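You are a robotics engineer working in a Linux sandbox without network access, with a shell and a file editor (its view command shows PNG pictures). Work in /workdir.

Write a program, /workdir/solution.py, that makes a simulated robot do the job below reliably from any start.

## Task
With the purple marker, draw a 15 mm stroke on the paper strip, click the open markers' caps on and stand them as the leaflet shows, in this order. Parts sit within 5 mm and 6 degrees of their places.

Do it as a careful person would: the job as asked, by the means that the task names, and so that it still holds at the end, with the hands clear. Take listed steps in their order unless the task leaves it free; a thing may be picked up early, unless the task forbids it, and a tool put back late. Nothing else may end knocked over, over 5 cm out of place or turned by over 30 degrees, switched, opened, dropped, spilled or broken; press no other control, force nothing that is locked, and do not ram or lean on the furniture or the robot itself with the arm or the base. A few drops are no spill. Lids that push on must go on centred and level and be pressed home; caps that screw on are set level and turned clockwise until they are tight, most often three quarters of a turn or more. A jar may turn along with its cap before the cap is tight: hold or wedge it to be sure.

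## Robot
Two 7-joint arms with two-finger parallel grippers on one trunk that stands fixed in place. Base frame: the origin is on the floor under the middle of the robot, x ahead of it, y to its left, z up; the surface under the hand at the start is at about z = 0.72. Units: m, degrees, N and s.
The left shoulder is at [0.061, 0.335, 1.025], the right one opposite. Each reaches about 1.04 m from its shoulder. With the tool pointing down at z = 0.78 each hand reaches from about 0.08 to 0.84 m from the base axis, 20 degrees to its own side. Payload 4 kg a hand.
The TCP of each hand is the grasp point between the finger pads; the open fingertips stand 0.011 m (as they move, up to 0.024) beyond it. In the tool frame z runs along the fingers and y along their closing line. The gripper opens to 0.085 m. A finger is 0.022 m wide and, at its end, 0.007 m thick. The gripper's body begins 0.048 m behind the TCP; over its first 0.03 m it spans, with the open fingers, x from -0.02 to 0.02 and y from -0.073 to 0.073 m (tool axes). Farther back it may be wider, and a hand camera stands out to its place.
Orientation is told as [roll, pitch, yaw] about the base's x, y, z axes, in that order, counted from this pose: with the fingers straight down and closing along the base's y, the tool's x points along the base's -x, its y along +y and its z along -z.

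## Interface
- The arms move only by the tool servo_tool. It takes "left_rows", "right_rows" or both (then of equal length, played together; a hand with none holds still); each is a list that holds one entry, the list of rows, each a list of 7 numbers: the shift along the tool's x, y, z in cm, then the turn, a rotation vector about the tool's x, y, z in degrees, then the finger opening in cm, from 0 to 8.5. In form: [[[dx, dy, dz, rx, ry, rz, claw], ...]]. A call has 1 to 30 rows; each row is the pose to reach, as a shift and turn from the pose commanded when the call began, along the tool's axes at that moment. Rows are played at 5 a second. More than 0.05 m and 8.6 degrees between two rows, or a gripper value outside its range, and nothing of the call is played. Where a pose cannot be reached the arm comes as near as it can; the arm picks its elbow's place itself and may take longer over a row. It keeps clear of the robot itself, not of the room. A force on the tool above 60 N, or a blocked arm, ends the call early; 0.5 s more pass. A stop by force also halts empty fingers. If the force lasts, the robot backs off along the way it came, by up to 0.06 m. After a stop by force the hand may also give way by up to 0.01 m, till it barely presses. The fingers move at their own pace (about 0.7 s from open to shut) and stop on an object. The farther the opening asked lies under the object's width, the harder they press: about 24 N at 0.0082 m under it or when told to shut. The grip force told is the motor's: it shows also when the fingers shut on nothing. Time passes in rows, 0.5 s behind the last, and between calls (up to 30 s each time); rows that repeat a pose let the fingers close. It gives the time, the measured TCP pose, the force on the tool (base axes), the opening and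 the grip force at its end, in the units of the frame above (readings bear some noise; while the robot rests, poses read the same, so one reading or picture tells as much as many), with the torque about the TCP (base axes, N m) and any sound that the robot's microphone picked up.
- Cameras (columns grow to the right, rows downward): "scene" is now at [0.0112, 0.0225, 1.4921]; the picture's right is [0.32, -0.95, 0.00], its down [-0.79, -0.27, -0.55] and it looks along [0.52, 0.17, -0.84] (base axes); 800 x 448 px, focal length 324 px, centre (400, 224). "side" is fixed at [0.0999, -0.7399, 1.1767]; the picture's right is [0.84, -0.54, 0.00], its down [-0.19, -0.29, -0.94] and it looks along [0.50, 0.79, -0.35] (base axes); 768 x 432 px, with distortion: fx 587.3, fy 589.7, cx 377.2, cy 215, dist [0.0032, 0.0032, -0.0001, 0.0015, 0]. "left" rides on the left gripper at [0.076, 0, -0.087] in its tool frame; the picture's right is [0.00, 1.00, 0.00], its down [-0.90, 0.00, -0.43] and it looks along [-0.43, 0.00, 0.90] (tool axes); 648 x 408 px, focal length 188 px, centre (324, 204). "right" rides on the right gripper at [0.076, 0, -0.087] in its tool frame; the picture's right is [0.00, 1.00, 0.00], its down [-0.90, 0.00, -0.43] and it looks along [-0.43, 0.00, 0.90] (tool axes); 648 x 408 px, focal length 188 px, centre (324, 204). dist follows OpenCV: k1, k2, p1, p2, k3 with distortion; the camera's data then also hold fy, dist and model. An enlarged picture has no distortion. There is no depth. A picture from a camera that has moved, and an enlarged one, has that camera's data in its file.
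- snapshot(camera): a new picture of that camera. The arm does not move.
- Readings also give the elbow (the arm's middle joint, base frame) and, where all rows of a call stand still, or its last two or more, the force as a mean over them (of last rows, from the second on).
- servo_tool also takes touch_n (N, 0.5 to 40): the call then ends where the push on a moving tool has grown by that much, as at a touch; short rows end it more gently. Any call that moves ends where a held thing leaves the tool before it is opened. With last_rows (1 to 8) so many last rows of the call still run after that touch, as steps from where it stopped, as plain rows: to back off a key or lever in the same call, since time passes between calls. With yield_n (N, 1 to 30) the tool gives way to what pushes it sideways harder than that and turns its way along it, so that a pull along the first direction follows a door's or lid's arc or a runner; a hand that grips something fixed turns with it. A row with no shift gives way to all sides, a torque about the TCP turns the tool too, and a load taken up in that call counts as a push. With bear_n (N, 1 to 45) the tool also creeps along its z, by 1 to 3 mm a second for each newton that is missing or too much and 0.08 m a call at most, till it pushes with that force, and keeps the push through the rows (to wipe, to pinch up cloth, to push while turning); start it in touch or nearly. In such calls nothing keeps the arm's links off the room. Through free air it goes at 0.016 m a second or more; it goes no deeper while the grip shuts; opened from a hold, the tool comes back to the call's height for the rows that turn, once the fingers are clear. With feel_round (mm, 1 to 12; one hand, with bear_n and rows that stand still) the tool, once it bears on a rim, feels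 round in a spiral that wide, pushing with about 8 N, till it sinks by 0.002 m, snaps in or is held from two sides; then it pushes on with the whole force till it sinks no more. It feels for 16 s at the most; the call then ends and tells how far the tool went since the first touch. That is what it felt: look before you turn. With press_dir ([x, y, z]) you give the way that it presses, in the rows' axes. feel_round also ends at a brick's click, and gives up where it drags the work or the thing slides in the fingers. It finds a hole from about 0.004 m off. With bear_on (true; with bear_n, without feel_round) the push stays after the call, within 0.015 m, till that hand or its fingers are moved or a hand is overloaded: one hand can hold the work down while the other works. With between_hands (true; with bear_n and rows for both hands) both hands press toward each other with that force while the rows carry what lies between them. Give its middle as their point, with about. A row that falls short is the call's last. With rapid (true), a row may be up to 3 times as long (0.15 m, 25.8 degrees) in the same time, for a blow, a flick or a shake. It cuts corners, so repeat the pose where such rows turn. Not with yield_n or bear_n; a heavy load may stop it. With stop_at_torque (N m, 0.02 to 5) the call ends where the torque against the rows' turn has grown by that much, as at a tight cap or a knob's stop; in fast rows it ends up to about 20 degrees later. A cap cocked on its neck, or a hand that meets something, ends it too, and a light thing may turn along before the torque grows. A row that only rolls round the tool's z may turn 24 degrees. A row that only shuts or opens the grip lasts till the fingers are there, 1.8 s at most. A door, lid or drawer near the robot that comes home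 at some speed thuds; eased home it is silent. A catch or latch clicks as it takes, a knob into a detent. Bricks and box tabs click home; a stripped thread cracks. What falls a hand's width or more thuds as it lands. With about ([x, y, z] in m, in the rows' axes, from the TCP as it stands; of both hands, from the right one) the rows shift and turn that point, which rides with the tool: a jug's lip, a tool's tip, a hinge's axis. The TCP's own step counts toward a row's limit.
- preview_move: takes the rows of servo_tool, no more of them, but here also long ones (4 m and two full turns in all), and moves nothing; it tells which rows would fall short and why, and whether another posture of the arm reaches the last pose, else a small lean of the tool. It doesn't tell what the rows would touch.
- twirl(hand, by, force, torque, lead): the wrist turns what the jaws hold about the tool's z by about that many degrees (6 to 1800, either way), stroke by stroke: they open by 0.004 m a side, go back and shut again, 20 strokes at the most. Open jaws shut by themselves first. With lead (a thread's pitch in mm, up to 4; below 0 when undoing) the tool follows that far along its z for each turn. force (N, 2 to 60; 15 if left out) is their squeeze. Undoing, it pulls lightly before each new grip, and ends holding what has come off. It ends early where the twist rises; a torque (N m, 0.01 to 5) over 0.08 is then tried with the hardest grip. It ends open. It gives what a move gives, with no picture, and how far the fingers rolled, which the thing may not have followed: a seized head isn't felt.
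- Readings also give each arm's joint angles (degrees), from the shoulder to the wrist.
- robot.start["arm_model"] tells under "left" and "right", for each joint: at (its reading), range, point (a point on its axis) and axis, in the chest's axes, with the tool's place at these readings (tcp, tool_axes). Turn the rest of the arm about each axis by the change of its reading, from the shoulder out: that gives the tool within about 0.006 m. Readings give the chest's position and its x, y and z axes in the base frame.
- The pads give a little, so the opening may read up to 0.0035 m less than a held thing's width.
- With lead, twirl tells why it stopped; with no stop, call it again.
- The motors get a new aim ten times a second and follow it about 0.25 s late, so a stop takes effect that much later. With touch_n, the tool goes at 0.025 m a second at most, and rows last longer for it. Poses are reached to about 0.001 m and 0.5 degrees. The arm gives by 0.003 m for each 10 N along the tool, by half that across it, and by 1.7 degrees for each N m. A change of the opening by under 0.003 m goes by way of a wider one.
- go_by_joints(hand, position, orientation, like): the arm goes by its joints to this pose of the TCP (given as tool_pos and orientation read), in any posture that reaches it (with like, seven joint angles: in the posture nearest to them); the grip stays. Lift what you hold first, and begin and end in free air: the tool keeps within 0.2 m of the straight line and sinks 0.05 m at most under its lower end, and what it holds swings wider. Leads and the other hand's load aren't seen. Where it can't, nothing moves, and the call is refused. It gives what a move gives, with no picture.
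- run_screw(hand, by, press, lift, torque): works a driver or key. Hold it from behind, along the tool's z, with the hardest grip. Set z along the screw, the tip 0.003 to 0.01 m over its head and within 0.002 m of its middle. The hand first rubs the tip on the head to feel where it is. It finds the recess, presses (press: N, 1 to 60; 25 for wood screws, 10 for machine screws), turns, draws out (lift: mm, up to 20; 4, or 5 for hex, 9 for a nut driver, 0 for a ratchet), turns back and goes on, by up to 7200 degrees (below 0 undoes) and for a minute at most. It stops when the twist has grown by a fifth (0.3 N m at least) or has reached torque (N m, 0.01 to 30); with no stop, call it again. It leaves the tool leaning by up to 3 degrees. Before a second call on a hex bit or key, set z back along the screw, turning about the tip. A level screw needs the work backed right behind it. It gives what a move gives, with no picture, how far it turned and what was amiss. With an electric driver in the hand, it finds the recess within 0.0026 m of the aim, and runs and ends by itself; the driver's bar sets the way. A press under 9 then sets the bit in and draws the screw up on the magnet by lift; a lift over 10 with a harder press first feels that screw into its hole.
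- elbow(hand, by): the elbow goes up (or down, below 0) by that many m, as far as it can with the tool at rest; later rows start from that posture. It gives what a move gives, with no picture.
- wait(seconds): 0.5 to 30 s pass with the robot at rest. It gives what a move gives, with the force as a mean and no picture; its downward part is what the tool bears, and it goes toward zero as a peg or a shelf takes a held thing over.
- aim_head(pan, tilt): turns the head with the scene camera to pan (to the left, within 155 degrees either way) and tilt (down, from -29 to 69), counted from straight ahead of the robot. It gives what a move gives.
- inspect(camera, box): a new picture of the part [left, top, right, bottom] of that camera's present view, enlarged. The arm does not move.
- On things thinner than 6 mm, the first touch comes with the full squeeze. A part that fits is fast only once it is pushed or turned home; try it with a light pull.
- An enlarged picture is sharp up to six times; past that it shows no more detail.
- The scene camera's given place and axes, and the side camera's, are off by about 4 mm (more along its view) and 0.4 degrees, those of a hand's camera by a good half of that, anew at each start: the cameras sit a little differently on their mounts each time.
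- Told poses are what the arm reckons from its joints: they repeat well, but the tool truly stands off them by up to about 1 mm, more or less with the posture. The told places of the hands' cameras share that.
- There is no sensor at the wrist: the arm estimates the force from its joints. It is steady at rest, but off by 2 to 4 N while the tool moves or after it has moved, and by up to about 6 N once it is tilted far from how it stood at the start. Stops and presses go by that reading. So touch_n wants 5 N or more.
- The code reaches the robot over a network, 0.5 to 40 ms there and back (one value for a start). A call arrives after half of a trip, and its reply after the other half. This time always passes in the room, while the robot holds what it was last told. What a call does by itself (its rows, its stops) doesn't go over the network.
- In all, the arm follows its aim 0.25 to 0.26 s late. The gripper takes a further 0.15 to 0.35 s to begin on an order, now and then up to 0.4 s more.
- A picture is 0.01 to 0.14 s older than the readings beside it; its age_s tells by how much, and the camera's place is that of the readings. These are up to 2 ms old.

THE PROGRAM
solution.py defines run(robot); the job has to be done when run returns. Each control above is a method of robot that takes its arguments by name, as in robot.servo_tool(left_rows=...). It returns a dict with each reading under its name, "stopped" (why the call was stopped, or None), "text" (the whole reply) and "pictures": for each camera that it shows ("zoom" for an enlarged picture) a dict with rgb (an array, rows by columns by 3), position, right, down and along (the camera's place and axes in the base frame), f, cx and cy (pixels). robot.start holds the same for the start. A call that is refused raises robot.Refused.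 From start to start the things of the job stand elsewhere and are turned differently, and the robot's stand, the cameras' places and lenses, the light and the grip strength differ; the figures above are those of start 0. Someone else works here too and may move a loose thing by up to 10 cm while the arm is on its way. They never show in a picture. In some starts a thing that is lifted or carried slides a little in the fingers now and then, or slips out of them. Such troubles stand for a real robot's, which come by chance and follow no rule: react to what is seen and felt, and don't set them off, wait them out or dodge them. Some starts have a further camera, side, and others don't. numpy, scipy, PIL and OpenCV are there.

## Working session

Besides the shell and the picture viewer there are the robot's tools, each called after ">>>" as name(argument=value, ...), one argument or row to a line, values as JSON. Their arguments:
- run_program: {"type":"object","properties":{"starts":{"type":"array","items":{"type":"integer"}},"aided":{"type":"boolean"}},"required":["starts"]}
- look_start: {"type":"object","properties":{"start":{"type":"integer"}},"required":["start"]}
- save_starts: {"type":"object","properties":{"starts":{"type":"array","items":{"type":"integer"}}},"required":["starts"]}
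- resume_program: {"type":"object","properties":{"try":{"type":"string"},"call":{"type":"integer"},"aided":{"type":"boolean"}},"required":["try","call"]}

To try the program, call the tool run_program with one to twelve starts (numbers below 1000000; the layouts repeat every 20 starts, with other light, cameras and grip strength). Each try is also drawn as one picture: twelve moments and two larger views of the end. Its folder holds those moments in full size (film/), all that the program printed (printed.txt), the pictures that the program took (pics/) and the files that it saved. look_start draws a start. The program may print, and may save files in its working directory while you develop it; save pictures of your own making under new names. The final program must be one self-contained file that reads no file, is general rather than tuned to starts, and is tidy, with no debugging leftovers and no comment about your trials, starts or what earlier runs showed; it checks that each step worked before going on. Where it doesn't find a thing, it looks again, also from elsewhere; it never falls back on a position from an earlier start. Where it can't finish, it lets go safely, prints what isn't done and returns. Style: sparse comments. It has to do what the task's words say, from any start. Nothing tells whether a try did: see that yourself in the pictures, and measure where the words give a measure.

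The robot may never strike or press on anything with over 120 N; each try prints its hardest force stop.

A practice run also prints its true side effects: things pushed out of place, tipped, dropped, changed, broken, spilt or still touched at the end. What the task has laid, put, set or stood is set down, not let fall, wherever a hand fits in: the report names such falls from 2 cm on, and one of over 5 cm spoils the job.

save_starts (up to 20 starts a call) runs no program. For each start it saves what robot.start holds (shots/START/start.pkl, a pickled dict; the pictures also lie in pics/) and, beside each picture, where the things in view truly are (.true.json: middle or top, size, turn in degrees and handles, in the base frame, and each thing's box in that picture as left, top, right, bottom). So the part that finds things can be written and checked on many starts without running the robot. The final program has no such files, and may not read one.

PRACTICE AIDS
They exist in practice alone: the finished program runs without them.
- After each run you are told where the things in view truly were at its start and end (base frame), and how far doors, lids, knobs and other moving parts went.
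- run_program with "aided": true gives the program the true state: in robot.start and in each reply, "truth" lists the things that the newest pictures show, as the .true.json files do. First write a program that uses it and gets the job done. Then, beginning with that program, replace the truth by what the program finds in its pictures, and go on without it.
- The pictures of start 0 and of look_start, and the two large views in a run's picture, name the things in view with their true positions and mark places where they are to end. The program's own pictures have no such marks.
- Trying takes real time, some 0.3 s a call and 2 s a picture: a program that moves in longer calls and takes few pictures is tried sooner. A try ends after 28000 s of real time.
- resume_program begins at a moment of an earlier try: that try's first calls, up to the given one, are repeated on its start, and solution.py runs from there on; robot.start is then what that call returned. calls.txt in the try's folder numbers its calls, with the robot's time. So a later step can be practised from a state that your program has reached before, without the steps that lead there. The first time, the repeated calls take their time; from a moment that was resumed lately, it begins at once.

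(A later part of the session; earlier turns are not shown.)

```bash
cd /workdir && sed -n 830,1253p solution.py
```

```text
        if arm.lost_at is None:
            arm.lost_at = region
        raise Setback(f'the {kind} is not to be seen')

    def seek_stand(self):
        return self.seek(self.left, 'stand', self.stand.find, 'stand')

    def read_dots(self):
        view, place = self.seek_stand()
        dots = placed(place, DOTS)
        colours = view.colours(dots, view.pixels(0.001, dots))
        holes = named(list(range(len(DOTS))), colours, DOT_PAINT, 0.8)
        self.left.park()
        if len(holes) < len(PAINT):
            raise Setback('the dots on the stand are not clear')
        self.stand.holes = holes

    def examine(self, arm, part, name, place):
        """Where exactly a part lies under the hand."""
        view = arm.look(place[:3] + np.outer([-0.53, 0.53], part.shape.length * heading(place[3])), 0.012)
        place, score = fit_either_way(view, part, name, place, [4, 4, 5, 2])
        colour = paint_of(view, part, place)
        if score < 0.45 or not is_painted(colour, part.paints, name):
            raise Setback(f'the {name} {part.name} is not where it was')
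        return place

    def take_lying(self, arm, part, name, place):
        """Take a part that lies on its side, with the camera toward its upper end; gives the place where it lay."""
        arm.claw = 0.021
        for _ in range(2):
            way = heading(place[3])
            hover, axes = place[:3] - 0.008 * way + 0.062 * UP, facing(place[3])
            arm.travel(at_height(hover, STAND_TOP + STANDING + 0.035), axes)
            arm.go((hover, axes), touch_n=15)
            place = self.examine(arm, part, name, place)
            if heading(place[3]) @ way > 0:
                break
        else:
            raise Setback(f'it is not clear which way the {name} {part.name} lies')
        thing, axes = lying(place, part.shape.length), facing(place[3])
        tcp = at_height(thing.foot + part.held_at * thing.axis, max(place[2] + 0.015, TABLE + 0.0255))
        arm.go((tcp + 0.03 * UP, axes))
        if not arm.follow([(tcp, axes)], step=0.005, touch_n=10):
            if arm.tcp[2] > tcp[2] + 0.012:
                raise Setback(f'something is in the way of the {name} {part.name}')
            arm.go((arm.tcp + 0.001 * UP, arm.axes))
            thing.foot[2] = max(thing.foot[2], arm.tcp[2] - 0.017)
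        arm.take(thing)
        arm.source = thing, axes
        return place

    def take_upright(self, name, foot, below=0):
        """Take an upright cap with the left hand; below is how much marker it has under its mouth."""
        arm = self.left
        arm.claw = 0.028
        reach = 0.024 * UP - arm.lean @ PADS
        arm.travel(foot + reach + 0.05 * UP, arm.lean)
        foot, clearness, _ = fit_cap(arm.look(foot + CAP.length * UP, 0.04), foot, name)
        if clearness < 0.27:
            raise Setback(f'the {name} cap is not where it was')
        arm.go((foot + reach + 0.035 * UP, arm.lean))
        arm.go((foot + reach, arm.lean), step=0.01, touch_n=10)
        arm.take(Pose(foot - below * UP, UP))
        arm.source = arm.held(), arm.lean

    def recover(self, arm, part, name):
        """Look round where the hand lost or missed a part, and pick it up if it lies there."""
        if arm.lost_at is None:
            return False
        steps = sorted(itertools.product((0, 0.16, -0.16), repeat=2), key=np.linalg.norm)
        for spot in at_height(arm.lost_at, TABLE) + np.pad(steps, [(0, 0), (0, 1)]):
            if spot[0] > 0.36 and abs(spot[1] - arm.rest[1]) < 0.45 and arm.reaches(spot, arm.lean):
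                try:
                    place = find_fallen(arm.survey(spot, 0.09 + part.shape.length / 2), spot, 0.14, part, name)
                    if place is not None and arm.reaches(place, TOOL_DOWN):
                        self.take_lying(arm, part, name, place)
                        return True
                except Setback as setback:
                    print(f'{setback}; looking on')
        return False

    def take_from_tray(self, part, name):
        _, place = self.seek(self.right, 'marker', self.tray.find, name)
        self.tray.slots[name] = self.take_lying(self.right, part, name, place)

    def take_marker(self, name):
        if self.right.grip is None:
            if not self.recover(self.right, OPEN_MARKER, name):
                self.take_from_tray(OPEN_MARKER, name)
            self.right.park()

    def take_cap(self, name):
        """Even a lost cap is sought upright first, as it may have slipped back onto its peg."""
        arm, lost = self.left, self.left.lost_at is not None
        if arm.grip is None:
            try:
                _, foot = self.seek(arm, 'cap', partial(find_caps, names=self.tray.open, avoid=self.tried), name)
                self.tried.append(foot)
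                self.take_upright(name, foot)
            except Setback:
                if not (lost and self.recover(arm, LOOSE_CAP, name)):
                    raise
            arm.go((arm.tcp + 0.03 * UP, arm.axes), step=0.01)
            arm.park()

    def take_capped(self, name):
        """Get a capped marker into a hand; one that has slipped may lie on either side, or have landed on its foot."""
        left, right = self.left, self.right
        if left.grip is not None or right.grip is not None:
            return
        spot = left.lost_at = right.lost_at = right.lost_at if left.lost_at is None else left.lost_at
        if spot is not None:
            for arm, part in ((right, CAPPED_MARKER), (left, CAPPED_MARKER._replace(held_at=BARREL + LOOSE_CAP.held_at))):
                (left if arm is right else right).park()
                if self.recover(arm, part, name):
                    return arm.park()
            if left.reaches(spot, left.lean):
                found = find_caps(left.survey(spot, 0.15), spot, 0.12, [name], TABLE + 0.004 + BARREL)
                if name in found:
                    return self.take_upright(name, found[name], BARREL)
            left.park()
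        self.take_from_tray(CAPPED_MARKER, name)
        right.park()

    def plan_stroke(self):
        """The stroke's middle and direction, the marker's lean, and a spot to hold the strip unless the stand pins it."""
        left, right = self.left, self.right
        _, place = self.seek_stand()
        view, paper = self.seek(left, 'paper', find_paper, 'paper')
        stand = placed(place, lines(CORNERS, np.roll(CORNERS, 1, 0), 12)).reshape(-1, 3)
        patch = np.array([(x, y, 0) for x in np.linspace(-1, 1, 9) for y in (-1, 0, 1)])

        def bare(spot, size):
            return paper_likeness(view, placed(np.append(spot, paper[3]), patch * [size, 0.01, 0])).min() > 0.3

        along = np.arange(-0.13, 0.131, 0.01)
        spots = placed(paper, np.array([[(x, y, 0) for x in along] for y in (0.02, 0.005, -0.01, -0.022)]))
        holds = [spot for spot in np.vstack(spots)
                 if bare(spot, 0.008) and apart(spot[None], stand) > 0.042 and left.reaches(spot, left.lean)]
        middles = [spot for spot in np.vstack(spots[:2]) if bare(spot, 0.025)]
        options = []
        for middle, lean in itertools.product(middles, (-85, -100, -115, -130)):
            hand = middle + np.outer(np.linspace(-0.07, 0.16, 24), heading(lean))
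            room = apart(hand[:15], stand)
            if room > 0.025 and right.reaches(middle - 0.04 * heading(lean), facing(lean, 45)):
                free = [spot for spot in holds if spot[0] < middle[0] and apart(np.linspace(spot, middle), stand) > 0.02
                        and apart(hand, spot + np.outer([-0.09, -0.04, 0, 0.05], left.ahead)) > 0.1]
                hold = min(free, key=lambda spot: np.linalg.norm(spot - middle), default=None)
                span = 0.5 if hold is None else np.linalg.norm(hold - middle)
                leftward = (middle - paper[:3]) @ heading(paper[3] + 90)
                merit = min(room, 0.04) - 0.1 * span + 0.3 * leftward - 1e-4 * abs(lean + 100)
                options.append((merit, middle, lean, hold))
        if not options:
            raise Setback('no free place on the paper')
        _, middle, lean, hold = max(options, key=lambda option: option[0])
        way = heading(paper[3])
        # The stroke leads away from what holds the strip, so that the strip stays taut.
        return middle, way * np.sign((middle - (place[:3] if hold is None else hold)) @ way), facing(lean, 45), hold

    def hold_paper(self, spot):
        arm = self.left
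        arm.claw = 0
        tcp = spot - arm.lean @ FINGERTIPS
        arm.travel(tcp + 0.04 * UP, arm.lean)
        arm.follow([(tcp + 0.006 * UP, arm.lean)], step=0.005, touch_n=8)
        arm.follow([(arm.tcp, arm.axes)], hold=8, bear_n=7, bear_on=True, press_dir=(-UP @ arm.axes).tolist())
        if arm.reply['left_tool_pos'][2] > tcp[2] + 0.012:
            raise Setback('the fingertips are not on the paper')

    def stroke(self):
        arm = self.right
        middle, way, axes, hold = self.plan_stroke()
        if hold is None:
            self.left.park()
        else:
            self.hold_paper(hold)

        def nib_at(point):
            return arm.pose_for(MARKER.length, point, axes, axes[:, 0])

        start, travel = middle - STROKE / 2 * way, STROKE + 0.001
        arm.travel(*nib_at(start + 0.09 * UP))
        arm.go(nib_at(start + 0.035 * UP), step=0.01, touch_n=8)
        if paper_likeness(arm.look(middle, 0.03), middle + np.outer(np.linspace(-0.015, 0.015, 7), way)).mean() < 0.5:
            raise Setback('the paper is not where it was')
        for press in (0.0006, 0.001, 0.002, 0.003):
            if (arm.follow([nib_at(start + 0.012 * UP)], step=0.003, touch_n=6)
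                    and arm.follow([nib_at(start - 0.012 * UP)], step=0.001, touch_n=5)):
                raise Setback('the nib does not meet the paper')
            down = arm.tcp - press * UP
            end = down + travel * way
            arm.go(*[(tcp, arm.axes) for tcp in (down, end, end, end + 0.011 * UP)], nib_at(start + 0.035 * UP), step=0.006)
            length = inked(arm.look(middle, 0.03), middle, way) - INK_WIDTH
            if length > STROKE - 0.0005:
                return
            if length > 0.7 * STROKE:
                travel += min(STROKE + 0.0005 - length, 0.002)
        raise Setback('the stroke is too short')

    def draw(self):
        if not self.drawn:
            self.take_marker('purple')
            self.stroke()
            self.drawn = True
        self.right.park()
        self.left.park()

    def offer(self):
        self.right.travel(*self.right.pose_for(MARKER.length, MEETING, OFFERING))

    def left_axes(self):
        """The left hand meets the right one level if its load lies across the fingers."""
        return FACING_IT if self.left.crosswise() else self.left.lean

    def line_up(self):
        """Bring cap and nib together and measure both grips with both cameras."""
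        left, right, axes = self.left, self.right, self.left_axes()
        ahead = np.cross(UP, axes[:, 1])
        waiting = MEETING + 0.02 * UP - 0.015 * ahead
        self.offer()
        left.travel(*left.pose_for(0, waiting, axes))
        for _ in range(4):
            above = left.look([waiting + 0.036 * UP, MEETING - 0.04 * UP], 0.012)
            beside = right.look([waiting + 0.02 * UP - 0.007 * ahead, MEETING - 0.13 * UP], 0.012)
            right.grip, marker_score = fit_grip(right.grip, (1.5, 0), [6, 3, 0, 9, 0], MARKER, beside, MARKER_TOP, above)
            left.grip, cap_score = fit_grip(left.grip, (3, 0), [5, 4, 0, 5, 0], CAP, above, CAP_MOUTH, beside)
            if min(marker_score, cap_score) < 0.33:
                raise Setback('cap or marker do not show in the fingers')
            offer, wait = right.pose_for(MARKER.length, MEETING, OFFERING), left.pose_for(0, waiting, axes)
            if max(np.linalg.norm(offer[0] - right.tcp), np.linalg.norm(wait[0] - left.tcp)) < 0.003:
                break
            left.go((left.tcp + 0.015 * UP, left.axes))
            right.go(offer)
            left.go(wait)

    def cap(self, name):
        """Push the cap on till it snaps; both hands then hold the marker."""
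        left = self.left
        self.take_cap(name)
        self.take_marker(name)
        self.line_up()
        marker, axes = self.right.held(), self.left_axes()
        nib = marker.foot + MARKER.length * marker.axis
        left.go(left.pose_for(0, nib + 0.008 * marker.axis, axes, marker.axis), hold=1)
        left.follow([left.pose_for(0, nib - 0.038 * marker.axis, axes, marker.axis)], step=0.005, touch_n=14)
        if 'snap' not in str(left.reply.get('heard')):
            left.go((left.tcp + (0.02 + (nib - left.held().foot) @ marker.axis) * marker.axis, left.axes), step=0.005)
            raise Setback(f'the {name} cap did not click on')
        self.tray.open.remove(name)
        left.grip = Pose(left.grip.foot - BARREL * left.grip.axis, left.grip.axis)

    def pass_to_right(self):
        """The right hand takes over the capped marker by its barrel."""
        left, right = self.left, self.right
        if right.grip is None:
            left.travel(*left.pose_for(MARKER.length, MEETING, self.left_axes()))
            marker, right.claw = left.held(), 0.04
            tcp = marker.foot + OPEN_MARKER.held_at * marker.axis - OFFERING @ PADS
            right.travel(tcp - 0.08 * OFFERING[:, 2], OFFERING)
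            right.go((tcp, OFFERING), step=0.01, touch_n=10)
            right.take(marker)
        left.withdraw()

    def lay_down(self, name):
        """Lay the capped marker back in its slot, let go and see that it lies there."""
        arm = self.right
        self.take_capped(name)
        if self.left.grip is not None:
            self.pass_to_right()
        _, slot = self.seek(arm, 'marker', partial(self.tray.find_slot, held=name), name)
        way = heading(slot[3])

        def over(height):
            return arm.pose_for(CAPPED.length / 2, slot[:3] + height * UP, facing(slot[3]), way)

        arm.travel(*over(0.06))
        arm.go(over(0.02), step=0.01, hold=1, touch_n=10)
        if arm.follow([over(-0.009)], step=0.003, touch_n=6):
            raise Setback('the tray is not where it was')
        if arm.tcp[2] > over(0.008)[0][2]:
            raise Setback(f'the {name} marker does not go into its slot')
        arm.jaws(0.021)
        self.left.lost_at, arm.lost_at = None, slot[:3]
        arm.go((arm.tcp + 0.047 * UP, facing(slot[3])), step=0.015)
        self.examine(arm, CAPPED_MARKER, name, slot)
        arm.lost_at = None
        arm.park()

    def pass_to_left(self, name):
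        """The left hand takes over the capped marker by its cap."""
        left, right = self.left, self.right
        self.offer()
        left.claw = 0.028
        left.travel(MEETING + 0.05 * UP - left.lean @ PADS, left.lean)
        above = left.look([MEETING + 0.01 * UP, MEETING - 0.04 * UP], 0.025)
        beside = right.look([MEETING + 0.02 * UP, MEETING - 0.13 * UP], 0.012)
        right.grip, _ = fit_grip(right.grip, (1.5, 0), [6, 3, 0, 9, 0], CAPPED, beside, CAPPED_TOP, above)
        right.go(right.pose_for(MARKER.length, MEETING, OFFERING))
        self.take_upright(name, MEETING - (MARKER.length - BARREL) * UP, BARREL)

    def hang(self, name):
        """Get the capped marker to hang from the left hand alone, along its fingers."""
        left, right = self.left, self.right
        self.take_capped(name)
        if left.crosswise():
            self.pass_to_right()
        if left.grip is None:
            self.pass_to_left(name)
        if right.grip is not None:
            right.withdraw()
            left.sense()

    def insert(self, name):
        """Lower the hanging marker into its hole, let go and see that it stands."""
        arm, stand = self.left, self.stand
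        _, place = self.seek_stand()
        hole = stand.hole(place, name)
        arm.travel(*arm.pose_for(0, hole + (STANDING + 0.015) * UP, arm.lean))
        for _ in range(6):
            if not arm.follow([arm.pose_for(0, hole + 0.012 * UP, arm.lean)], step=0.01, touch_n=6):
                if arm.held().foot[2] > hole[2] + 0.03:
                    raise Setback('something is in the way of the hole')
                arm.go((arm.tcp + 0.015 * UP, arm.axes))
            view = arm.look([hole, hole + 0.15 * UP], 0.022)
            arm.grip, score = fit_grip(arm.grip, (0.6, 0.5), [4, 2, 0, 12, 2], HANGING, view)
            place, stand_score = stand.fit(view, place)
            if stand_score < 0.4 or stand.agrees(view, place, name) < 0.3:
                view = arm.look(hole, 0.1)
                place, stand_score = stand.fit(view, place)
            hole = stand.hole(place, name)
            off = arm.held().foot - hole
            if 0 < stand_score < 0.4 or stand.agrees(view, place, name) < 0.3 or score < 0.33:
                raise Setback('the marker and its hole do not show')
            if np.linalg.norm(off[:2]) < 0.003:
                arm.go(arm.pose_for(0, hole + 0.006 * UP, arm.lean), hold=1, touch_n=10)
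                arm.follow([arm.pose_for(0, hole - (HOLE_DEPTH - 0.003) * UP, arm.lean)], step=0.008, touch_n=6)
                depth = hole[2] - arm.held().foot[2]
                if depth > HOLE_DEPTH - 0.01:
                    break
                arm.go((arm.tcp + (depth + 0.012) * UP, arm.axes), step=0.01)
        else:
            raise Setback(f'the {name} marker does not go into its hole')
        arm.jaws(0.026)
        arm.lost_at = hole
        arm.go((arm.tcp + 0.06 * UP, arm.axes), step=0.015)
        if not stand.has(arm.look(hole + STANDING * UP, 0.04), place, name):
            raise Setback(f'the {name} marker does not stand in its hole')

    def stands(self, name, place):
        arm, top = self.left, self.stand.hole(place, name) + STANDING * UP
        arm.travel(top + 0.05 * UP - arm.lean @ PADS, arm.lean)
        return self.stand.has(arm.look(top, 0.04), place, name)

    def stand_up(self, name):
        left, right = self.left, self.right
        released = left.grip is None and right.grip is None and left.lost_at is not None
        if not (released and self.stands(name, self.seek_stand()[1])):
            self.hang(name)
            self.insert(name)
        left.park()
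        self.stand.stood.append(name)

    def review(self):
        _, place = self.seek_stand()
        self.stand.stood = [name for name in self.stand.stood if self.stands(name, place)]
        self.left.park()

    def regroup(self):
        """See what each hand still holds and take both out of the way; one may have to wait for the other."""
        for arm in (self.left, self.right, self.left):
            with suppress(Setback):
                arm.sense()
            with suppress(Setback):
                arm.follow([(arm.tcp + 0.05 * UP, arm.axes)])
                arm.park()

    def let_go(self, capped):
        """Set down what the hands hold where it came from."""
        for pass_over in (capped, capped, False):
            with suppress(Setback):
                if pass_over and self.left.grip is not None:
                    self.pass_to_right()
                for arm in (self.left, self.right):
                    if arm.grip is not None:
                        arm.put_back()
            self.regroup()

    def persist(self, step, *names):
        """Try a step till it works, starting over from what the hands hold; if it never does, let go."""
        for _ in range(6):
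            try:
                step(*names)
                return True
            except Setback as setback:
                print(f'{setback}; looking again')
                self.regroup()
        self.let_go(capped=step in (self.lay_down, self.stand_up))
        return False

    def attend(self, name, *steps):
        """Take a marker through some steps, and remember where its parts were lost if one fails."""
        self.left.lost_at, self.right.lost_at = self.mislaid.get(name, (None, None))
        all(self.persist(step, name) for step in steps)
        self.mislaid[name] = self.left.lost_at, self.right.lost_at

    def undone(self):
        return (['draw the stroke'] * (not self.drawn) + [f'cap the {name} marker' for name in self.tray.open]
                + [f'stand the {name} marker' for name in PAINT if name not in self.stand.stood])


def run(robot):
    job = Job(robot)
    if all(job.persist(step) for step in (job.left.prepare, job.right.prepare, job.read_dots, job.draw)):
        # A second round finds more room among the parts that are left.
        for _ in range(2):
            for name in list(job.tray.open):
                job.attend(name, job.cap, job.lay_down)
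        for _ in range(2):
            waiting = [name for name in PAINT if name not in job.tray.open + job.stand.stood]
            for name in waiting:
                job.attend(name, job.stand_up)
            if waiting:
                job.persist(job.review)
    print('Not done: ' + ', '.join(job.undone()) if job.undone() else 'All done.')
```

>>> run_program(
  starts=[121010,236531,102092,309693,294514,686775,460536,281897,743438,452839],
)

```text
start 121010: the program ran to its end; ended at 1319 s after 737 calls; force stops 0; side effects: none; picture: runs/032_start121010/film.png
truly, at the start (base frame, m): purple marker middle [0.518, -0.216, 0.738], turned -88.0 degrees; paper strip middle [0.625, -0.028, 0.726], its own corners [[0.476, 0.018, 0.72], [0.477, -0.075, 0.738], [0.774, -0.071, 0.741], [0.773, 0.023, 0.724]], 100% lying open; bamboo stand middle [0.572, 0.063, 0.745], turned -23.0 degrees; yellow marker middle [0.521, -0.309, 0.738], turned -88.0 degrees; orange marker middle [0.517, -0.154, 0.738], turned -88.0 degrees; pink marker middle [0.522, -0.371, 0.738], turned -89.0 degrees; lime marker middle [0.52, -0.278, 0.738], turned -89.0 degrees; teal marker middle [0.517, -0.185, 0.738], turned -89.0 degrees; brown marker middle [0.522, -0.339, 0.738], turned -88.0 degrees; grey marker middle [0.519, -0.247, 0.738], turned -88.0 degrees; yellow marker cap middle [0.502, 0.327, 0.745], turned -88.0 degrees; orange marker cap middle [0.547, 0.286, 0.745], turned -88.0 degrees; pink marker cap middle [0.5, 0.411, 0.745], turned -88.0 degrees; purple marker cap middle [0.545, 0.37, 0.745], turned -88.0 degrees; lime marker cap middle [0.503, 0.285, 0.745], turned -88.0 degrees; teal marker cap middle [0.544, 0.412, 0.745], turned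 -88.0 degrees
truly, at the end (base frame, m): purple marker middle [0.64, 0.066, 0.796], turned 31.0 degrees; paper strip middle [0.626, -0.028, 0.727], its own corners [[0.477, 0.017, 0.72], [0.478, -0.076, 0.738], [0.775, -0.07, 0.743], [0.773, 0.024, 0.724]], 100% lying open; bamboo stand middle [0.572, 0.063, 0.745], turned -23.0 degrees; yellow marker middle [0.524, 0.115, 0.794], turned 33.0 degrees; orange marker middle [0.563, 0.099, 0.795], turned -36.0 degrees; pink marker middle [0.601, 0.083, 0.795], turned 8.0 degrees; lime marker middle [0.507, 0.072, 0.795], turned 10.0 degrees; teal marker middle [0.546, 0.056, 0.795], turned 9.0 degrees; brown marker middle [0.584, 0.04, 0.796], turned -37.0 degrees; grey marker middle [0.622, 0.024, 0.796], turned -35.0 degrees; yellow marker cap middle [0.524, 0.116, 0.849], turned -84.0 degrees; orange marker cap middle [0.563, 0.1, 0.85], turned -95.0 degrees; pink marker cap middle [0.601, 0.083, 0.851], turned -87.0 degrees; purple marker cap middle [0.639, 0.067, 0.851], turned -89.0 degrees; lime marker cap middle [0.507, 0.073, 0.85], turned -87.0 degrees; teal marker cap middle [0.545, 0.057, 0.851], turned -89.0 degrees
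the grey marker does not go into its slot; looking again
All done.

start 236531: the program ran to its end; ended at 1382 s after 751 calls; force stops 0; side effects: none; picture: runs/032_start236531/film.png
truly, at the start (base frame, m): purple marker middle [0.454, -0.086, 0.738], turned -88.0 degrees; paper strip middle [0.575, 0.073, 0.724], its own corners [[0.426, 0.119, 0.722], [0.426, 0.026, 0.736], [0.723, 0.031, 0.742], [0.723, 0.122, 0.72]], 100% lying open; bamboo stand middle [0.496, 0.181, 0.745], turned -19.0 degrees; yellow marker middle [0.458, -0.179, 0.738], turned -88.0 degrees; orange marker middle [0.452, -0.024, 0.738], turned -88.0 degrees; pink marker middle [0.46, -0.241, 0.738], turned -88.0 degrees; lime marker middle [0.457, -0.148, 0.738], turned -88.0 degrees; teal marker middle [0.453, -0.055, 0.738], turned -88.0 degrees; brown marker middle [0.459, -0.209, 0.738], turned -88.0 degrees; grey marker middle [0.455, -0.117, 0.738], turned -88.0 degrees; yellow marker cap middle [0.431, 0.456, 0.745], turned -88.0 degrees; orange marker cap middle [0.477, 0.416, 0.745], turned -88.0 degrees; pink marker cap middle [0.428, 0.54, 0.745], turned -88.0 degrees; purple marker cap middle [0.473, 0.5, 0.745], turned -88.0 degrees; lime marker cap middle [0.433, 0.414, 0.745], turned -88.0 degrees; teal marker cap middle [0.472, 0.542, 0.745], turned -88.0 degrees
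truly, at the end (base frame, m): purple marker middle [0.564, 0.188, 0.796], turned -12.0 degrees; paper strip middle [0.575, 0.072, 0.724], its own corners [[0.426, 0.119, 0.722], [0.427, 0.025, 0.736], [0.723, 0.031, 0.742], [0.723, 0.122, 0.72]], 100% lying open; bamboo stand middle [0.496, 0.181, 0.744], turned -19.0 degrees; yellow marker middle [0.446, 0.229, 0.794], turned 31.0 degrees; orange marker middle [0.485, 0.215, 0.795], turned -13.0 degrees; pink marker middle [0.525, 0.201, 0.796], turned 8.0 degrees; lime marker middle [0.431, 0.186, 0.794], turned 12.0 degrees; teal marker middle [0.47, 0.171, 0.795], turned -56.0 degrees; brown marker middle [0.51, 0.158, 0.795], turned -37.0 degrees; grey marker middle [0.549, 0.145, 0.796], turned -14.0 degrees; yellow marker cap middle [0.445, 0.229, 0.85], turned -88.0 degrees; orange marker cap middle [0.484, 0.215, 0.85], turned -85.0 degrees; pink marker cap middle [0.524, 0.202, 0.851], turned -86.0 degrees; purple marker cap middle [0.563, 0.188, 0.852], turned -132.0 degrees; lime marker cap middle [0.43, 0.186, 0.85], turned -83.0 degrees; teal marker cap middle [0.469, 0.171, 0.85], turned -152.0 degrees
the grey cap is not where it was; looking again
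All done.

start 102092: the program ran to its end; ended at 1365 s after 767 calls; force stops 0; side effects: none; picture: runs/032_start102092/film.png
truly, at the start (base frame, m): purple marker middle [0.549, -0.07, 0.738], turned -90.0 degrees; paper strip middle [0.675, 0.072, 0.726], its own corners [[0.527, 0.121, 0.72], [0.526, 0.029, 0.742], [0.823, 0.025, 0.737], [0.824, 0.119, 0.72]], 100% lying open; bamboo stand middle [0.644, 0.211, 0.743], turned 73.0 degrees; yellow marker middle [0.549, -0.163, 0.738], turned -90.0 degrees; orange marker middle [0.549, -0.008, 0.738], turned -90.0 degrees; pink marker middle [0.55, -0.225, 0.738], turned -90.0 degrees; lime marker middle [0.549, -0.132, 0.738], turned -90.0 degrees; teal marker middle [0.549, -0.039, 0.738], turned -90.0 degrees; brown marker middle [0.549, -0.192, 0.738], turned -90.0 degrees; grey marker middle [0.549, -0.101, 0.738], turned -90.0 degrees; yellow marker cap middle [0.545, 0.474, 0.745], turned -90.0 degrees; orange marker cap middle [0.589, 0.432, 0.745], turned -90.0 degrees; pink marker cap middle [0.545, 0.558, 0.745], turned -90.0 degrees; purple marker cap middle [0.589, 0.516, 0.745], turned -90.0 degrees; lime marker cap middle [0.545, 0.432, 0.745], turned -90.0 degrees; teal marker cap middle [0.589, 0.558, 0.745], turned -90.0 degrees
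truly, at the end (base frame, m): purple marker middle [0.634, 0.28, 0.794], turned 8.0 degrees; paper strip middle [0.675, 0.073, 0.726], its own corners [[0.527, 0.122, 0.72], [0.526, 0.03, 0.742], [0.823, 0.025, 0.737], [0.824, 0.119, 0.72]], 100% lying open; bamboo stand middle [0.644, 0.211, 0.743], turned 73.0 degrees; yellow marker middle [0.597, 0.159, 0.794], turned -15.0 degrees; orange marker middle [0.61, 0.199, 0.794], turned -15.0 degrees; pink marker middle [0.621, 0.239, 0.794], turned 10.0 degrees; lime marker middle [0.642, 0.147, 0.794], turned 8.0 degrees; teal marker middle [0.654, 0.186, 0.794], turned 9.0 degrees; brown marker middle [0.666, 0.227, 0.794], turned -36.0 degrees; grey marker middle [0.677, 0.268, 0.794], turned -14.0 degrees; yellow marker cap middle [0.597, 0.159, 0.849], turned -138.0 degrees; orange marker cap middle [0.609, 0.199, 0.849], turned -90.0 degrees; pink marker cap middle [0.621, 0.24, 0.849], turned -87.0 degrees; purple marker cap middle [0.633, 0.28, 0.849], turned -114.0 degrees; lime marker cap middle [0.641, 0.147, 0.85], turned -89.0 degrees; teal marker cap middle [0.653, 0.187, 0.85], turned -93.0 degrees
something is in the way of the hole; looking again
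something is in the way of the hole; looking again
something is in the way of the hole; looking again
All done.

start 309693: the program ran to its end; ended at 1243 s after 715 calls; force stops 0; side effects: none; picture: runs/032_start309693/film.png
truly, at the start (base frame, m): purple marker middle [0.598, -0.187, 0.738], turned -91.0 degrees; paper strip middle [0.725, -0.028, 0.724], its own corners [[0.576, 0.018, 0.722], [0.577, -0.076, 0.736], [0.874, -0.072, 0.733], [0.873, 0.023, 0.721]], 100% lying open; bamboo stand middle [0.596, 0.085, 0.743], turned -24.0 degrees; yellow marker middle [0.596, -0.28, 0.738], turned -91.0 degrees; orange marker middle [0.6, -0.125, 0.738], turned -91.0 degrees; pink marker middle [0.595, -0.342, 0.738], turned -91.0 degrees; lime marker middle [0.597, -0.249, 0.738], turned -91.0 degrees; teal marker middle [0.599, -0.156, 0.738], turned -91.0 degrees; brown marker middle [0.595, -0.309, 0.738], turned -91.0 degrees; grey marker middle [0.598, -0.218, 0.738], turned -91.0 degrees; yellow marker cap middle [0.609, 0.356, 0.745], turned -91.0 degrees; orange marker cap middle [0.652, 0.313, 0.745], turned -91.0 degrees; pink marker cap middle [0.611, 0.44, 0.745], turned -91.0 degrees; purple marker cap middle [0.654, 0.397, 0.745], turned -91.0 degrees; lime marker cap middle [0.608, 0.314, 0.745], turned -91.0 degrees; teal marker cap middle [0.655, 0.439, 0.745], turned -91.0 degrees
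truly, at the end (base frame, m): purple marker middle [0.665, 0.086, 0.794], turned 32.0 degrees; paper strip middle [0.725, -0.027, 0.724], its own corners [[0.576, 0.018, 0.722], [0.578, -0.076, 0.736], [0.875, -0.072, 0.733], [0.873, 0.023, 0.721]], 100% lying open; bamboo stand middle [0.596, 0.085, 0.743], turned -24.0 degrees; yellow marker middle [0.55, 0.137, 0.794], turned 30.0 degrees; orange marker middle [0.589, 0.12, 0.794], turned -13.0 degrees; pink marker middle [0.628, 0.104, 0.794], turned 8.0 degrees; lime marker middle [0.533, 0.095, 0.794], turned 11.0 degrees; teal marker middle [0.57, 0.078, 0.794], turned 10.0 degrees; brown marker middle [0.608, 0.061, 0.794], turned -37.0 degrees; grey marker middle [0.646, 0.044, 0.794], turned -14.0 degrees; yellow marker cap middle [0.55, 0.137, 0.849], turned -93.0 degrees; orange marker cap middle [0.589, 0.12, 0.849], turned -91.0 degrees; pink marker cap middle [0.628, 0.104, 0.849], turned -91.0 degrees; purple marker cap middle [0.665, 0.086, 0.849], turned -90.0 degrees; lime marker cap middle [0.533, 0.095, 0.849], turned -88.0 degrees; teal marker cap middle [0.57, 0.078, 0.849], turned -87.0 degrees
All done.

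start 294514: the program ran to its end; ended at 1235 s after 707 calls; force stops 0; side effects: none; picture: runs/032_start294514/film.png
truly, at the start (base frame, m): purple marker middle [0.531, -0.146, 0.738], turned -90.0 degrees; paper strip middle [0.675, 0.023, 0.724], its own corners [[0.526, 0.069, 0.72], [0.527, -0.024, 0.738], [0.824, -0.022, 0.733], [0.823, 0.073, 0.72]], 100% lying open; bamboo stand middle [0.561, 0.212, 0.743], turned 76.0 degrees; yellow marker middle [0.53, -0.239, 0.738], turned -90.0 degrees; orange marker middle [0.531, -0.084, 0.738], turned -90.0 degrees; pink marker middle [0.529, -0.301, 0.738], turned -91.0 degrees; lime marker middle [0.53, -0.208, 0.738], turned -91.0 degrees; teal marker middle [0.531, -0.115, 0.738], turned -91.0 degrees; brown marker middle [0.53, -0.269, 0.738], turned -91.0 degrees; grey marker middle [0.53, -0.177, 0.738], turned -90.0 degrees; yellow marker cap middle [0.534, 0.397, 0.745], turned -91.0 degrees; orange marker cap middle [0.577, 0.355, 0.745], turned -91.0 degrees; pink marker cap middle [0.534, 0.481, 0.745], turned -91.0 degrees; purple marker cap middle [0.578, 0.439, 0.745], turned -91.0 degrees; lime marker cap middle [0.533, 0.355, 0.745], turned -91.0 degrees; teal marker cap middle [0.578, 0.481, 0.745], turned -91.0 degrees
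truly, at the end (base frame, m): purple marker middle [0.547, 0.28, 0.794], turned 31.0 degrees; paper strip middle [0.675, 0.024, 0.724], its own corners [[0.526, 0.068, 0.72], [0.528, -0.025, 0.738], [0.825, -0.02, 0.733], [0.823, 0.075, 0.72]], 100% lying open; bamboo stand middle [0.561, 0.212, 0.743], turned 76.0 degrees; yellow marker middle [0.517, 0.158, 0.794], turned 32.0 degrees; orange marker middle [0.527, 0.198, 0.794], turned -12.0 degrees; pink marker middle [0.537, 0.24, 0.794], turned -12.0 degrees; lime marker middle [0.561, 0.147, 0.794], turned -14.0 degrees; teal marker middle [0.571, 0.187, 0.794], turned 10.0 degrees; brown marker middle [0.582, 0.228, 0.794], turned -35.0 degrees; grey marker middle [0.592, 0.269, 0.794], turned -15.0 degrees; yellow marker cap middle [0.517, 0.158, 0.849], turned -90.0 degrees; orange marker cap middle [0.527, 0.198, 0.849], turned -84.0 degrees; pink marker cap middle [0.537, 0.24, 0.849], turned -111.0 degrees; purple marker cap middle [0.547, 0.28, 0.849], turned -93.0 degrees; lime marker cap middle [0.561, 0.147, 0.849], turned -113.0 degrees; teal marker cap middle [0.571, 0.187, 0.849], turned -89.0 degrees
All done.

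start 686775: the program ran to its end; ended at 1229 s after 714 calls; force stops 0; side effects: none; picture: runs/032_start686775/film.png
truly, at the start (base frame, m): purple marker middle [0.568, -0.157, 0.738], turned -95.0 degrees; paper strip middle [0.724, 0.023, 0.724], its own corners [[0.575, 0.069, 0.72], [0.577, -0.025, 0.738], [0.874, -0.021, 0.735], [0.872, 0.073, 0.72]], 100% lying open; bamboo stand middle [0.606, 0.134, 0.743], turned -11.0 degrees; yellow marker middle [0.56, -0.25, 0.738], turned -95.0 degrees; orange marker middle [0.573, -0.095, 0.738], turned -95.0 degrees; pink marker middle [0.555, -0.312, 0.738], turned -95.0 degrees; lime marker middle [0.563, -0.219, 0.738], turned -95.0 degrees; teal marker middle [0.571, -0.126, 0.738], turned -95.0 degrees; brown marker middle [0.558, -0.279, 0.738], turned -95.0 degrees; grey marker middle [0.565, -0.188, 0.738], turned -95.0 degrees; yellow marker cap middle [0.612, 0.384, 0.745], turned -95.0 degrees; orange marker cap middle [0.653, 0.339, 0.745], turned -95.0 degrees; pink marker cap middle [0.619, 0.468, 0.745], turned -95.0 degrees; purple marker cap middle [0.66, 0.423, 0.745], turned -95.0 degrees; lime marker cap middle [0.609, 0.343, 0.745], turned -95.0 degrees; teal marker cap middle [0.663, 0.464, 0.745], turned -95.0 degrees
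truly, at the end (base frame, m): purple marker middle [0.673, 0.15, 0.794], turned 31.0 degrees; paper strip middle [0.724, 0.021, 0.724], its own corners [[0.576, 0.068, 0.72], [0.576, -0.025, 0.738], [0.873, -0.024, 0.734], [0.872, 0.07, 0.72]], 99% lying open; bamboo stand middle [0.606, 0.134, 0.743], turned -11.0 degrees; yellow marker middle [0.549, 0.174, 0.794], turned 31.0 degrees; orange marker middle [0.591, 0.166, 0.794], turned -14.0 degrees; pink marker middle [0.632, 0.158, 0.794], turned 6.0 degrees; lime marker middle [0.541, 0.129, 0.794], turned 7.0 degrees; teal marker middle [0.581, 0.121, 0.794], turned 8.0 degrees; brown marker middle [0.623, 0.113, 0.794], turned -16.0 degrees; grey marker middle [0.664, 0.106, 0.794], turned -14.0 degrees; yellow marker cap middle [0.549, 0.174, 0.849], turned -94.0 degrees; orange marker cap middle [0.591, 0.166, 0.849], turned -93.0 degrees; pink marker cap middle [0.632, 0.158, 0.849], turned -98.0 degrees; purple marker cap middle [0.673, 0.15, 0.849], turned -95.0 degrees; lime marker cap middle [0.541, 0.129, 0.849], turned -96.0 degrees; teal marker cap middle [0.581, 0.121, 0.849], turned -96.0 degrees
All done.

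start 460536: the program ran to its end; ended at 1276 s after 713 calls; force stops 0; side effects: none; picture: runs/032_start460536/film.png
truly, at the start (base frame, m): purple marker middle [0.529, -0.164, 0.738], turned -88.0 degrees; paper strip middle [0.625, 0.023, 0.724], its own corners [[0.476, 0.069, 0.72], [0.477, -0.024, 0.738], [0.774, -0.022, 0.733], [0.773, 0.073, 0.72]], 100% lying open; bamboo stand middle [0.492, 0.143, 0.743], turned 36.0 degrees; yellow marker middle [0.532, -0.257, 0.738], turned -88.0 degrees; orange marker middle [0.527, -0.102, 0.738], turned -88.0 degrees; pink marker middle [0.534, -0.319, 0.738], turned -88.0 degrees; lime marker middle [0.531, -0.226, 0.738], turned -88.0 degrees; teal marker middle [0.528, -0.133, 0.738], turned -88.0 degrees; brown marker middle [0.533, -0.286, 0.738], turned -88.0 degrees; grey marker middle [0.53, -0.195, 0.738], turned -88.0 degrees; yellow marker cap middle [0.509, 0.379, 0.745], turned -88.0 degrees; orange marker cap middle [0.554, 0.339, 0.745], turned -88.0 degrees; pink marker cap middle [0.506, 0.463, 0.745], turned -88.0 degrees; purple marker cap middle [0.552, 0.423, 0.745], turned -88.0 degrees; lime marker cap middle [0.51, 0.337, 0.745], turned -88.0 degrees; teal marker cap middle [0.55, 0.465, 0.745], turned -88.0 degrees
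truly, at the end (base frame, m): purple marker middle [0.527, 0.204, 0.794], turned 33.0 degrees; paper strip middle [0.626, 0.025, 0.724], its own corners [[0.476, 0.067, 0.72], [0.479, -0.025, 0.738], [0.776, -0.016, 0.733], [0.772, 0.079, 0.72]], 100% lying open; bamboo stand middle [0.492, 0.143, 0.743], turned 36.0 degrees; yellow marker middle [0.423, 0.13, 0.794], turned 33.0 degrees; orange marker middle [0.458, 0.155, 0.794], turned 9.0 degrees; pink marker middle [0.492, 0.18, 0.794], turned 10.0 degrees; lime marker middle [0.452, 0.093, 0.794], turned 10.0 degrees; teal marker middle [0.485, 0.117, 0.794], turned 11.0 degrees; brown marker middle [0.519, 0.142, 0.794], turned 13.0 degrees; grey marker middle [0.553, 0.167, 0.794], turned -14.0 degrees; yellow marker cap middle [0.423, 0.13, 0.849], turned -86.0 degrees; orange marker cap middle [0.458, 0.155, 0.849], turned -63.0 degrees; pink marker cap middle [0.492, 0.18, 0.849], turned -85.0 degrees; purple marker cap middle [0.527, 0.204, 0.849], turned -87.0 degrees; lime marker cap middle [0.452, 0.093, 0.849], turned -86.0 degrees; teal marker cap middle [0.485, 0.117, 0.849], turned -85.0 degrees
All done.

start 281897: the program ran to its end; ended at 1268 s after 714 calls; force stops 0; side effects: none; picture: runs/032_start281897/film.png
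truly, at the start (base frame, m): purple marker middle [0.527, -0.198, 0.738], turned -92.0 degrees; paper strip middle [0.675, -0.028, 0.724], its own corners [[0.525, 0.017, 0.722], [0.527, -0.076, 0.735], [0.824, -0.073, 0.733], [0.822, 0.022, 0.72]], 100% lying open; bamboo stand middle [0.548, 0.074, 0.743], turned -126.0 degrees; yellow marker middle [0.524, -0.291, 0.738], turned -92.0 degrees; orange marker middle [0.529, -0.136, 0.738], turned -92.0 degrees; pink marker middle [0.522, -0.353, 0.738], turned -92.0 degrees; lime marker middle [0.525, -0.26, 0.738], turned -92.0 degrees; teal marker middle [0.528, -0.167, 0.738], turned -92.0 degrees; brown marker middle [0.523, -0.32, 0.738], turned -92.0 degrees; grey marker middle [0.526, -0.229, 0.738], turned -92.0 degrees; yellow marker cap middle [0.541, 0.345, 0.745], turned -92.0 degrees; orange marker cap middle [0.584, 0.302, 0.745], turned -92.0 degrees; pink marker cap middle [0.544, 0.429, 0.745], turned -92.0 degrees; purple marker cap middle [0.586, 0.386, 0.745], turned -92.0 degrees; lime marker cap middle [0.54, 0.303, 0.745], turned -92.0 degrees; teal marker cap middle [0.588, 0.428, 0.745], turned -92.0 degrees
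truly, at the end (base frame, m): purple marker middle [0.535, 0.006, 0.794], turned 34.0 degrees; paper strip middle [0.676, -0.028, 0.724], its own corners [[0.526, 0.017, 0.722], [0.528, -0.077, 0.736], [0.825, -0.072, 0.733], [0.823, 0.023, 0.72]], 100% lying open; bamboo stand middle [0.549, 0.074, 0.743], turned -126.0 degrees; yellow marker middle [0.609, 0.108, 0.794], turned 34.0 degrees; orange marker middle [0.584, 0.074, 0.794], turned -14.0 degrees; pink marker middle [0.56, 0.04, 0.794], turned 9.0 degrees; lime marker middle [0.572, 0.135, 0.794], turned 9.0 degrees; teal marker middle [0.547, 0.101, 0.794], turned 7.0 degrees; brown marker middle [0.522, 0.067, 0.794], turned -36.0 degrees; grey marker middle [0.497, 0.034, 0.794], turned -15.0 degrees; yellow marker cap middle [0.609, 0.108, 0.849], turned -89.0 degrees; orange marker cap middle [0.584, 0.074, 0.849], turned -91.0 degrees; pink marker cap middle [0.56, 0.04, 0.849], turned -90.0 degrees; purple marker cap middle [0.535, 0.006, 0.849], turned -88.0 degrees; lime marker cap middle [0.572, 0.135, 0.849], turned -85.0 degrees; teal marker cap middle [0.547, 0.101, 0.849], turned -97.0 degrees
All done.

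start 743438: the program ran to its end; ended at 1252 s after 727 calls; force stops 0; side effects: none; picture: runs/032_start743438/film.png
truly, at the start (base frame, m): purple marker middle [0.6, -0.141, 0.738], turned -89.0 degrees; paper strip middle [0.725, 0.023, 0.724], its own corners [[0.576, 0.068, 0.722], [0.578, -0.025, 0.738], [0.875, -0.021, 0.734], [0.873, 0.074, 0.72]], 100% lying open; bamboo stand middle [0.607, 0.128, 0.743], turned 111.0 degrees; yellow marker middle [0.602, -0.234, 0.738], turned -89.0 degrees; orange marker middle [0.599, -0.079, 0.738], turned -89.0 degrees; pink marker middle [0.604, -0.296, 0.738], turned -89.0 degrees; lime marker middle [0.602, -0.203, 0.738], turned -89.0 degrees; teal marker middle [0.6, -0.11, 0.738], turned -89.0 degrees; brown marker middle [0.603, -0.263, 0.738], turned -89.0 degrees; grey marker middle [0.601, -0.172, 0.738], turned -89.0 degrees; yellow marker cap middle [0.586, 0.402, 0.745], turned -89.0 degrees; orange marker cap middle [0.631, 0.361, 0.745], turned -89.0 degrees; pink marker cap middle [0.584, 0.486, 0.745], turned -89.0 degrees; purple marker cap middle [0.629, 0.445, 0.745], turned -89.0 degrees; lime marker cap middle [0.587, 0.36, 0.745], turned -89.0 degrees; teal marker cap middle [0.628, 0.487, 0.745], turned -89.0 degrees
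truly, at the end (base frame, m): purple marker middle [0.558, 0.177, 0.794], turned 37.0 degrees; paper strip middle [0.725, 0.023, 0.724], its own corners [[0.576, 0.068, 0.722], [0.578, -0.025, 0.738], [0.875, -0.021, 0.734], [0.873, 0.074, 0.72]], 100% lying open; bamboo stand middle [0.607, 0.128, 0.743], turned 111.0 degrees; yellow marker middle [0.602, 0.059, 0.794], turned 10.0 degrees; orange marker middle [0.587, 0.098, 0.794], turned -13.0 degrees; pink marker middle [0.572, 0.136, 0.794], turned 8.0 degrees; lime marker middle [0.646, 0.075, 0.794], turned 12.0 degrees; teal marker middle [0.63, 0.115, 0.794], turned 9.0 degrees; brown marker middle [0.615, 0.154, 0.794], turned -34.0 degrees; grey marker middle [0.601, 0.193, 0.794], turned -14.0 degrees; yellow marker cap middle [0.602, 0.059, 0.849], turned -110.0 degrees; orange marker cap middle [0.587, 0.098, 0.849], turned -87.0 degrees; pink marker cap middle [0.572, 0.136, 0.849], turned -89.0 degrees; purple marker cap middle [0.558, 0.177, 0.849], turned -83.0 degrees; lime marker cap middle [0.646, 0.075, 0.849], turned -85.0 degrees; teal marker cap middle [0.63, 0.115, 0.849], turned -87.0 degrees
All done.

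start 452839: the program ran to its end; ended at 1246 s after 707 calls; force stops 0; side effects: none; picture: runs/032_start452839/film.png
truly, at the start (base frame, m): purple marker middle [0.635, -0.245, 0.738], turned -88.0 degrees; paper strip middle [0.725, -0.077, 0.724], its own corners [[0.576, -0.032, 0.72], [0.577, -0.124, 0.738], [0.874, -0.122, 0.733], [0.873, -0.027, 0.72]], 100% lying open; bamboo stand middle [0.642, 0.077, 0.744], turned 157.0 degrees; yellow marker middle [0.638, -0.338, 0.738], turned -88.0 degrees; orange marker middle [0.634, -0.183, 0.738], turned -88.0 degrees; pink marker middle [0.64, -0.4, 0.738], turned -88.0 degrees; lime marker middle [0.637, -0.307, 0.738], turned -88.0 degrees; teal marker middle [0.635, -0.214, 0.738], turned -88.0 degrees; brown marker middle [0.639, -0.367, 0.738], turned -88.0 degrees; grey marker middle [0.636, -0.275, 0.738], turned -88.0 degrees; yellow marker cap middle [0.619, 0.298, 0.745], turned -88.0 degrees; orange marker cap middle [0.664, 0.258, 0.745], turned -88.0 degrees; pink marker cap middle [0.616, 0.382, 0.745], turned -88.0 degrees; purple marker cap middle [0.662, 0.342, 0.745], turned -88.0 degrees; lime marker cap middle [0.62, 0.256, 0.745], turned -88.0 degrees; teal marker cap middle [0.66, 0.384, 0.745], turned -88.0 degrees
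truly, at the end (base frame, m): purple marker middle [0.572, 0.074, 0.794], turned 33.0 degrees; paper strip middle [0.726, -0.077, 0.724], its own corners [[0.576, -0.032, 0.72], [0.578, -0.125, 0.738], [0.875, -0.122, 0.733], [0.873, -0.027, 0.72]], 100% lying open; bamboo stand middle [0.642, 0.076, 0.744], turned 157.0 degrees; yellow marker middle [0.687, 0.025, 0.796], turned 32.0 degrees; orange marker middle [0.649, 0.042, 0.795], turned -31.0 degrees; pink marker middle [0.61, 0.059, 0.795], turned 9.0 degrees; lime marker middle [0.705, 0.067, 0.796], turned 9.0 degrees; teal marker middle [0.667, 0.083, 0.796], turned 9.0 degrees; brown marker middle [0.628, 0.101, 0.795], turned -35.0 degrees; grey marker middle [0.59, 0.116, 0.794], turned -11.0 degrees; yellow marker cap middle [0.686, 0.025, 0.851], turned -88.0 degrees; orange marker cap middle [0.648, 0.042, 0.851], turned -90.0 degrees; pink marker cap middle [0.609, 0.059, 0.85], turned -89.0 degrees; purple marker cap middle [0.571, 0.074, 0.849], turned -86.0 degrees; lime marker cap middle [0.704, 0.067, 0.852], turned -84.0 degrees; teal marker cap middle [0.666, 0.083, 0.851], turned -87.0 degrees
All done.
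```

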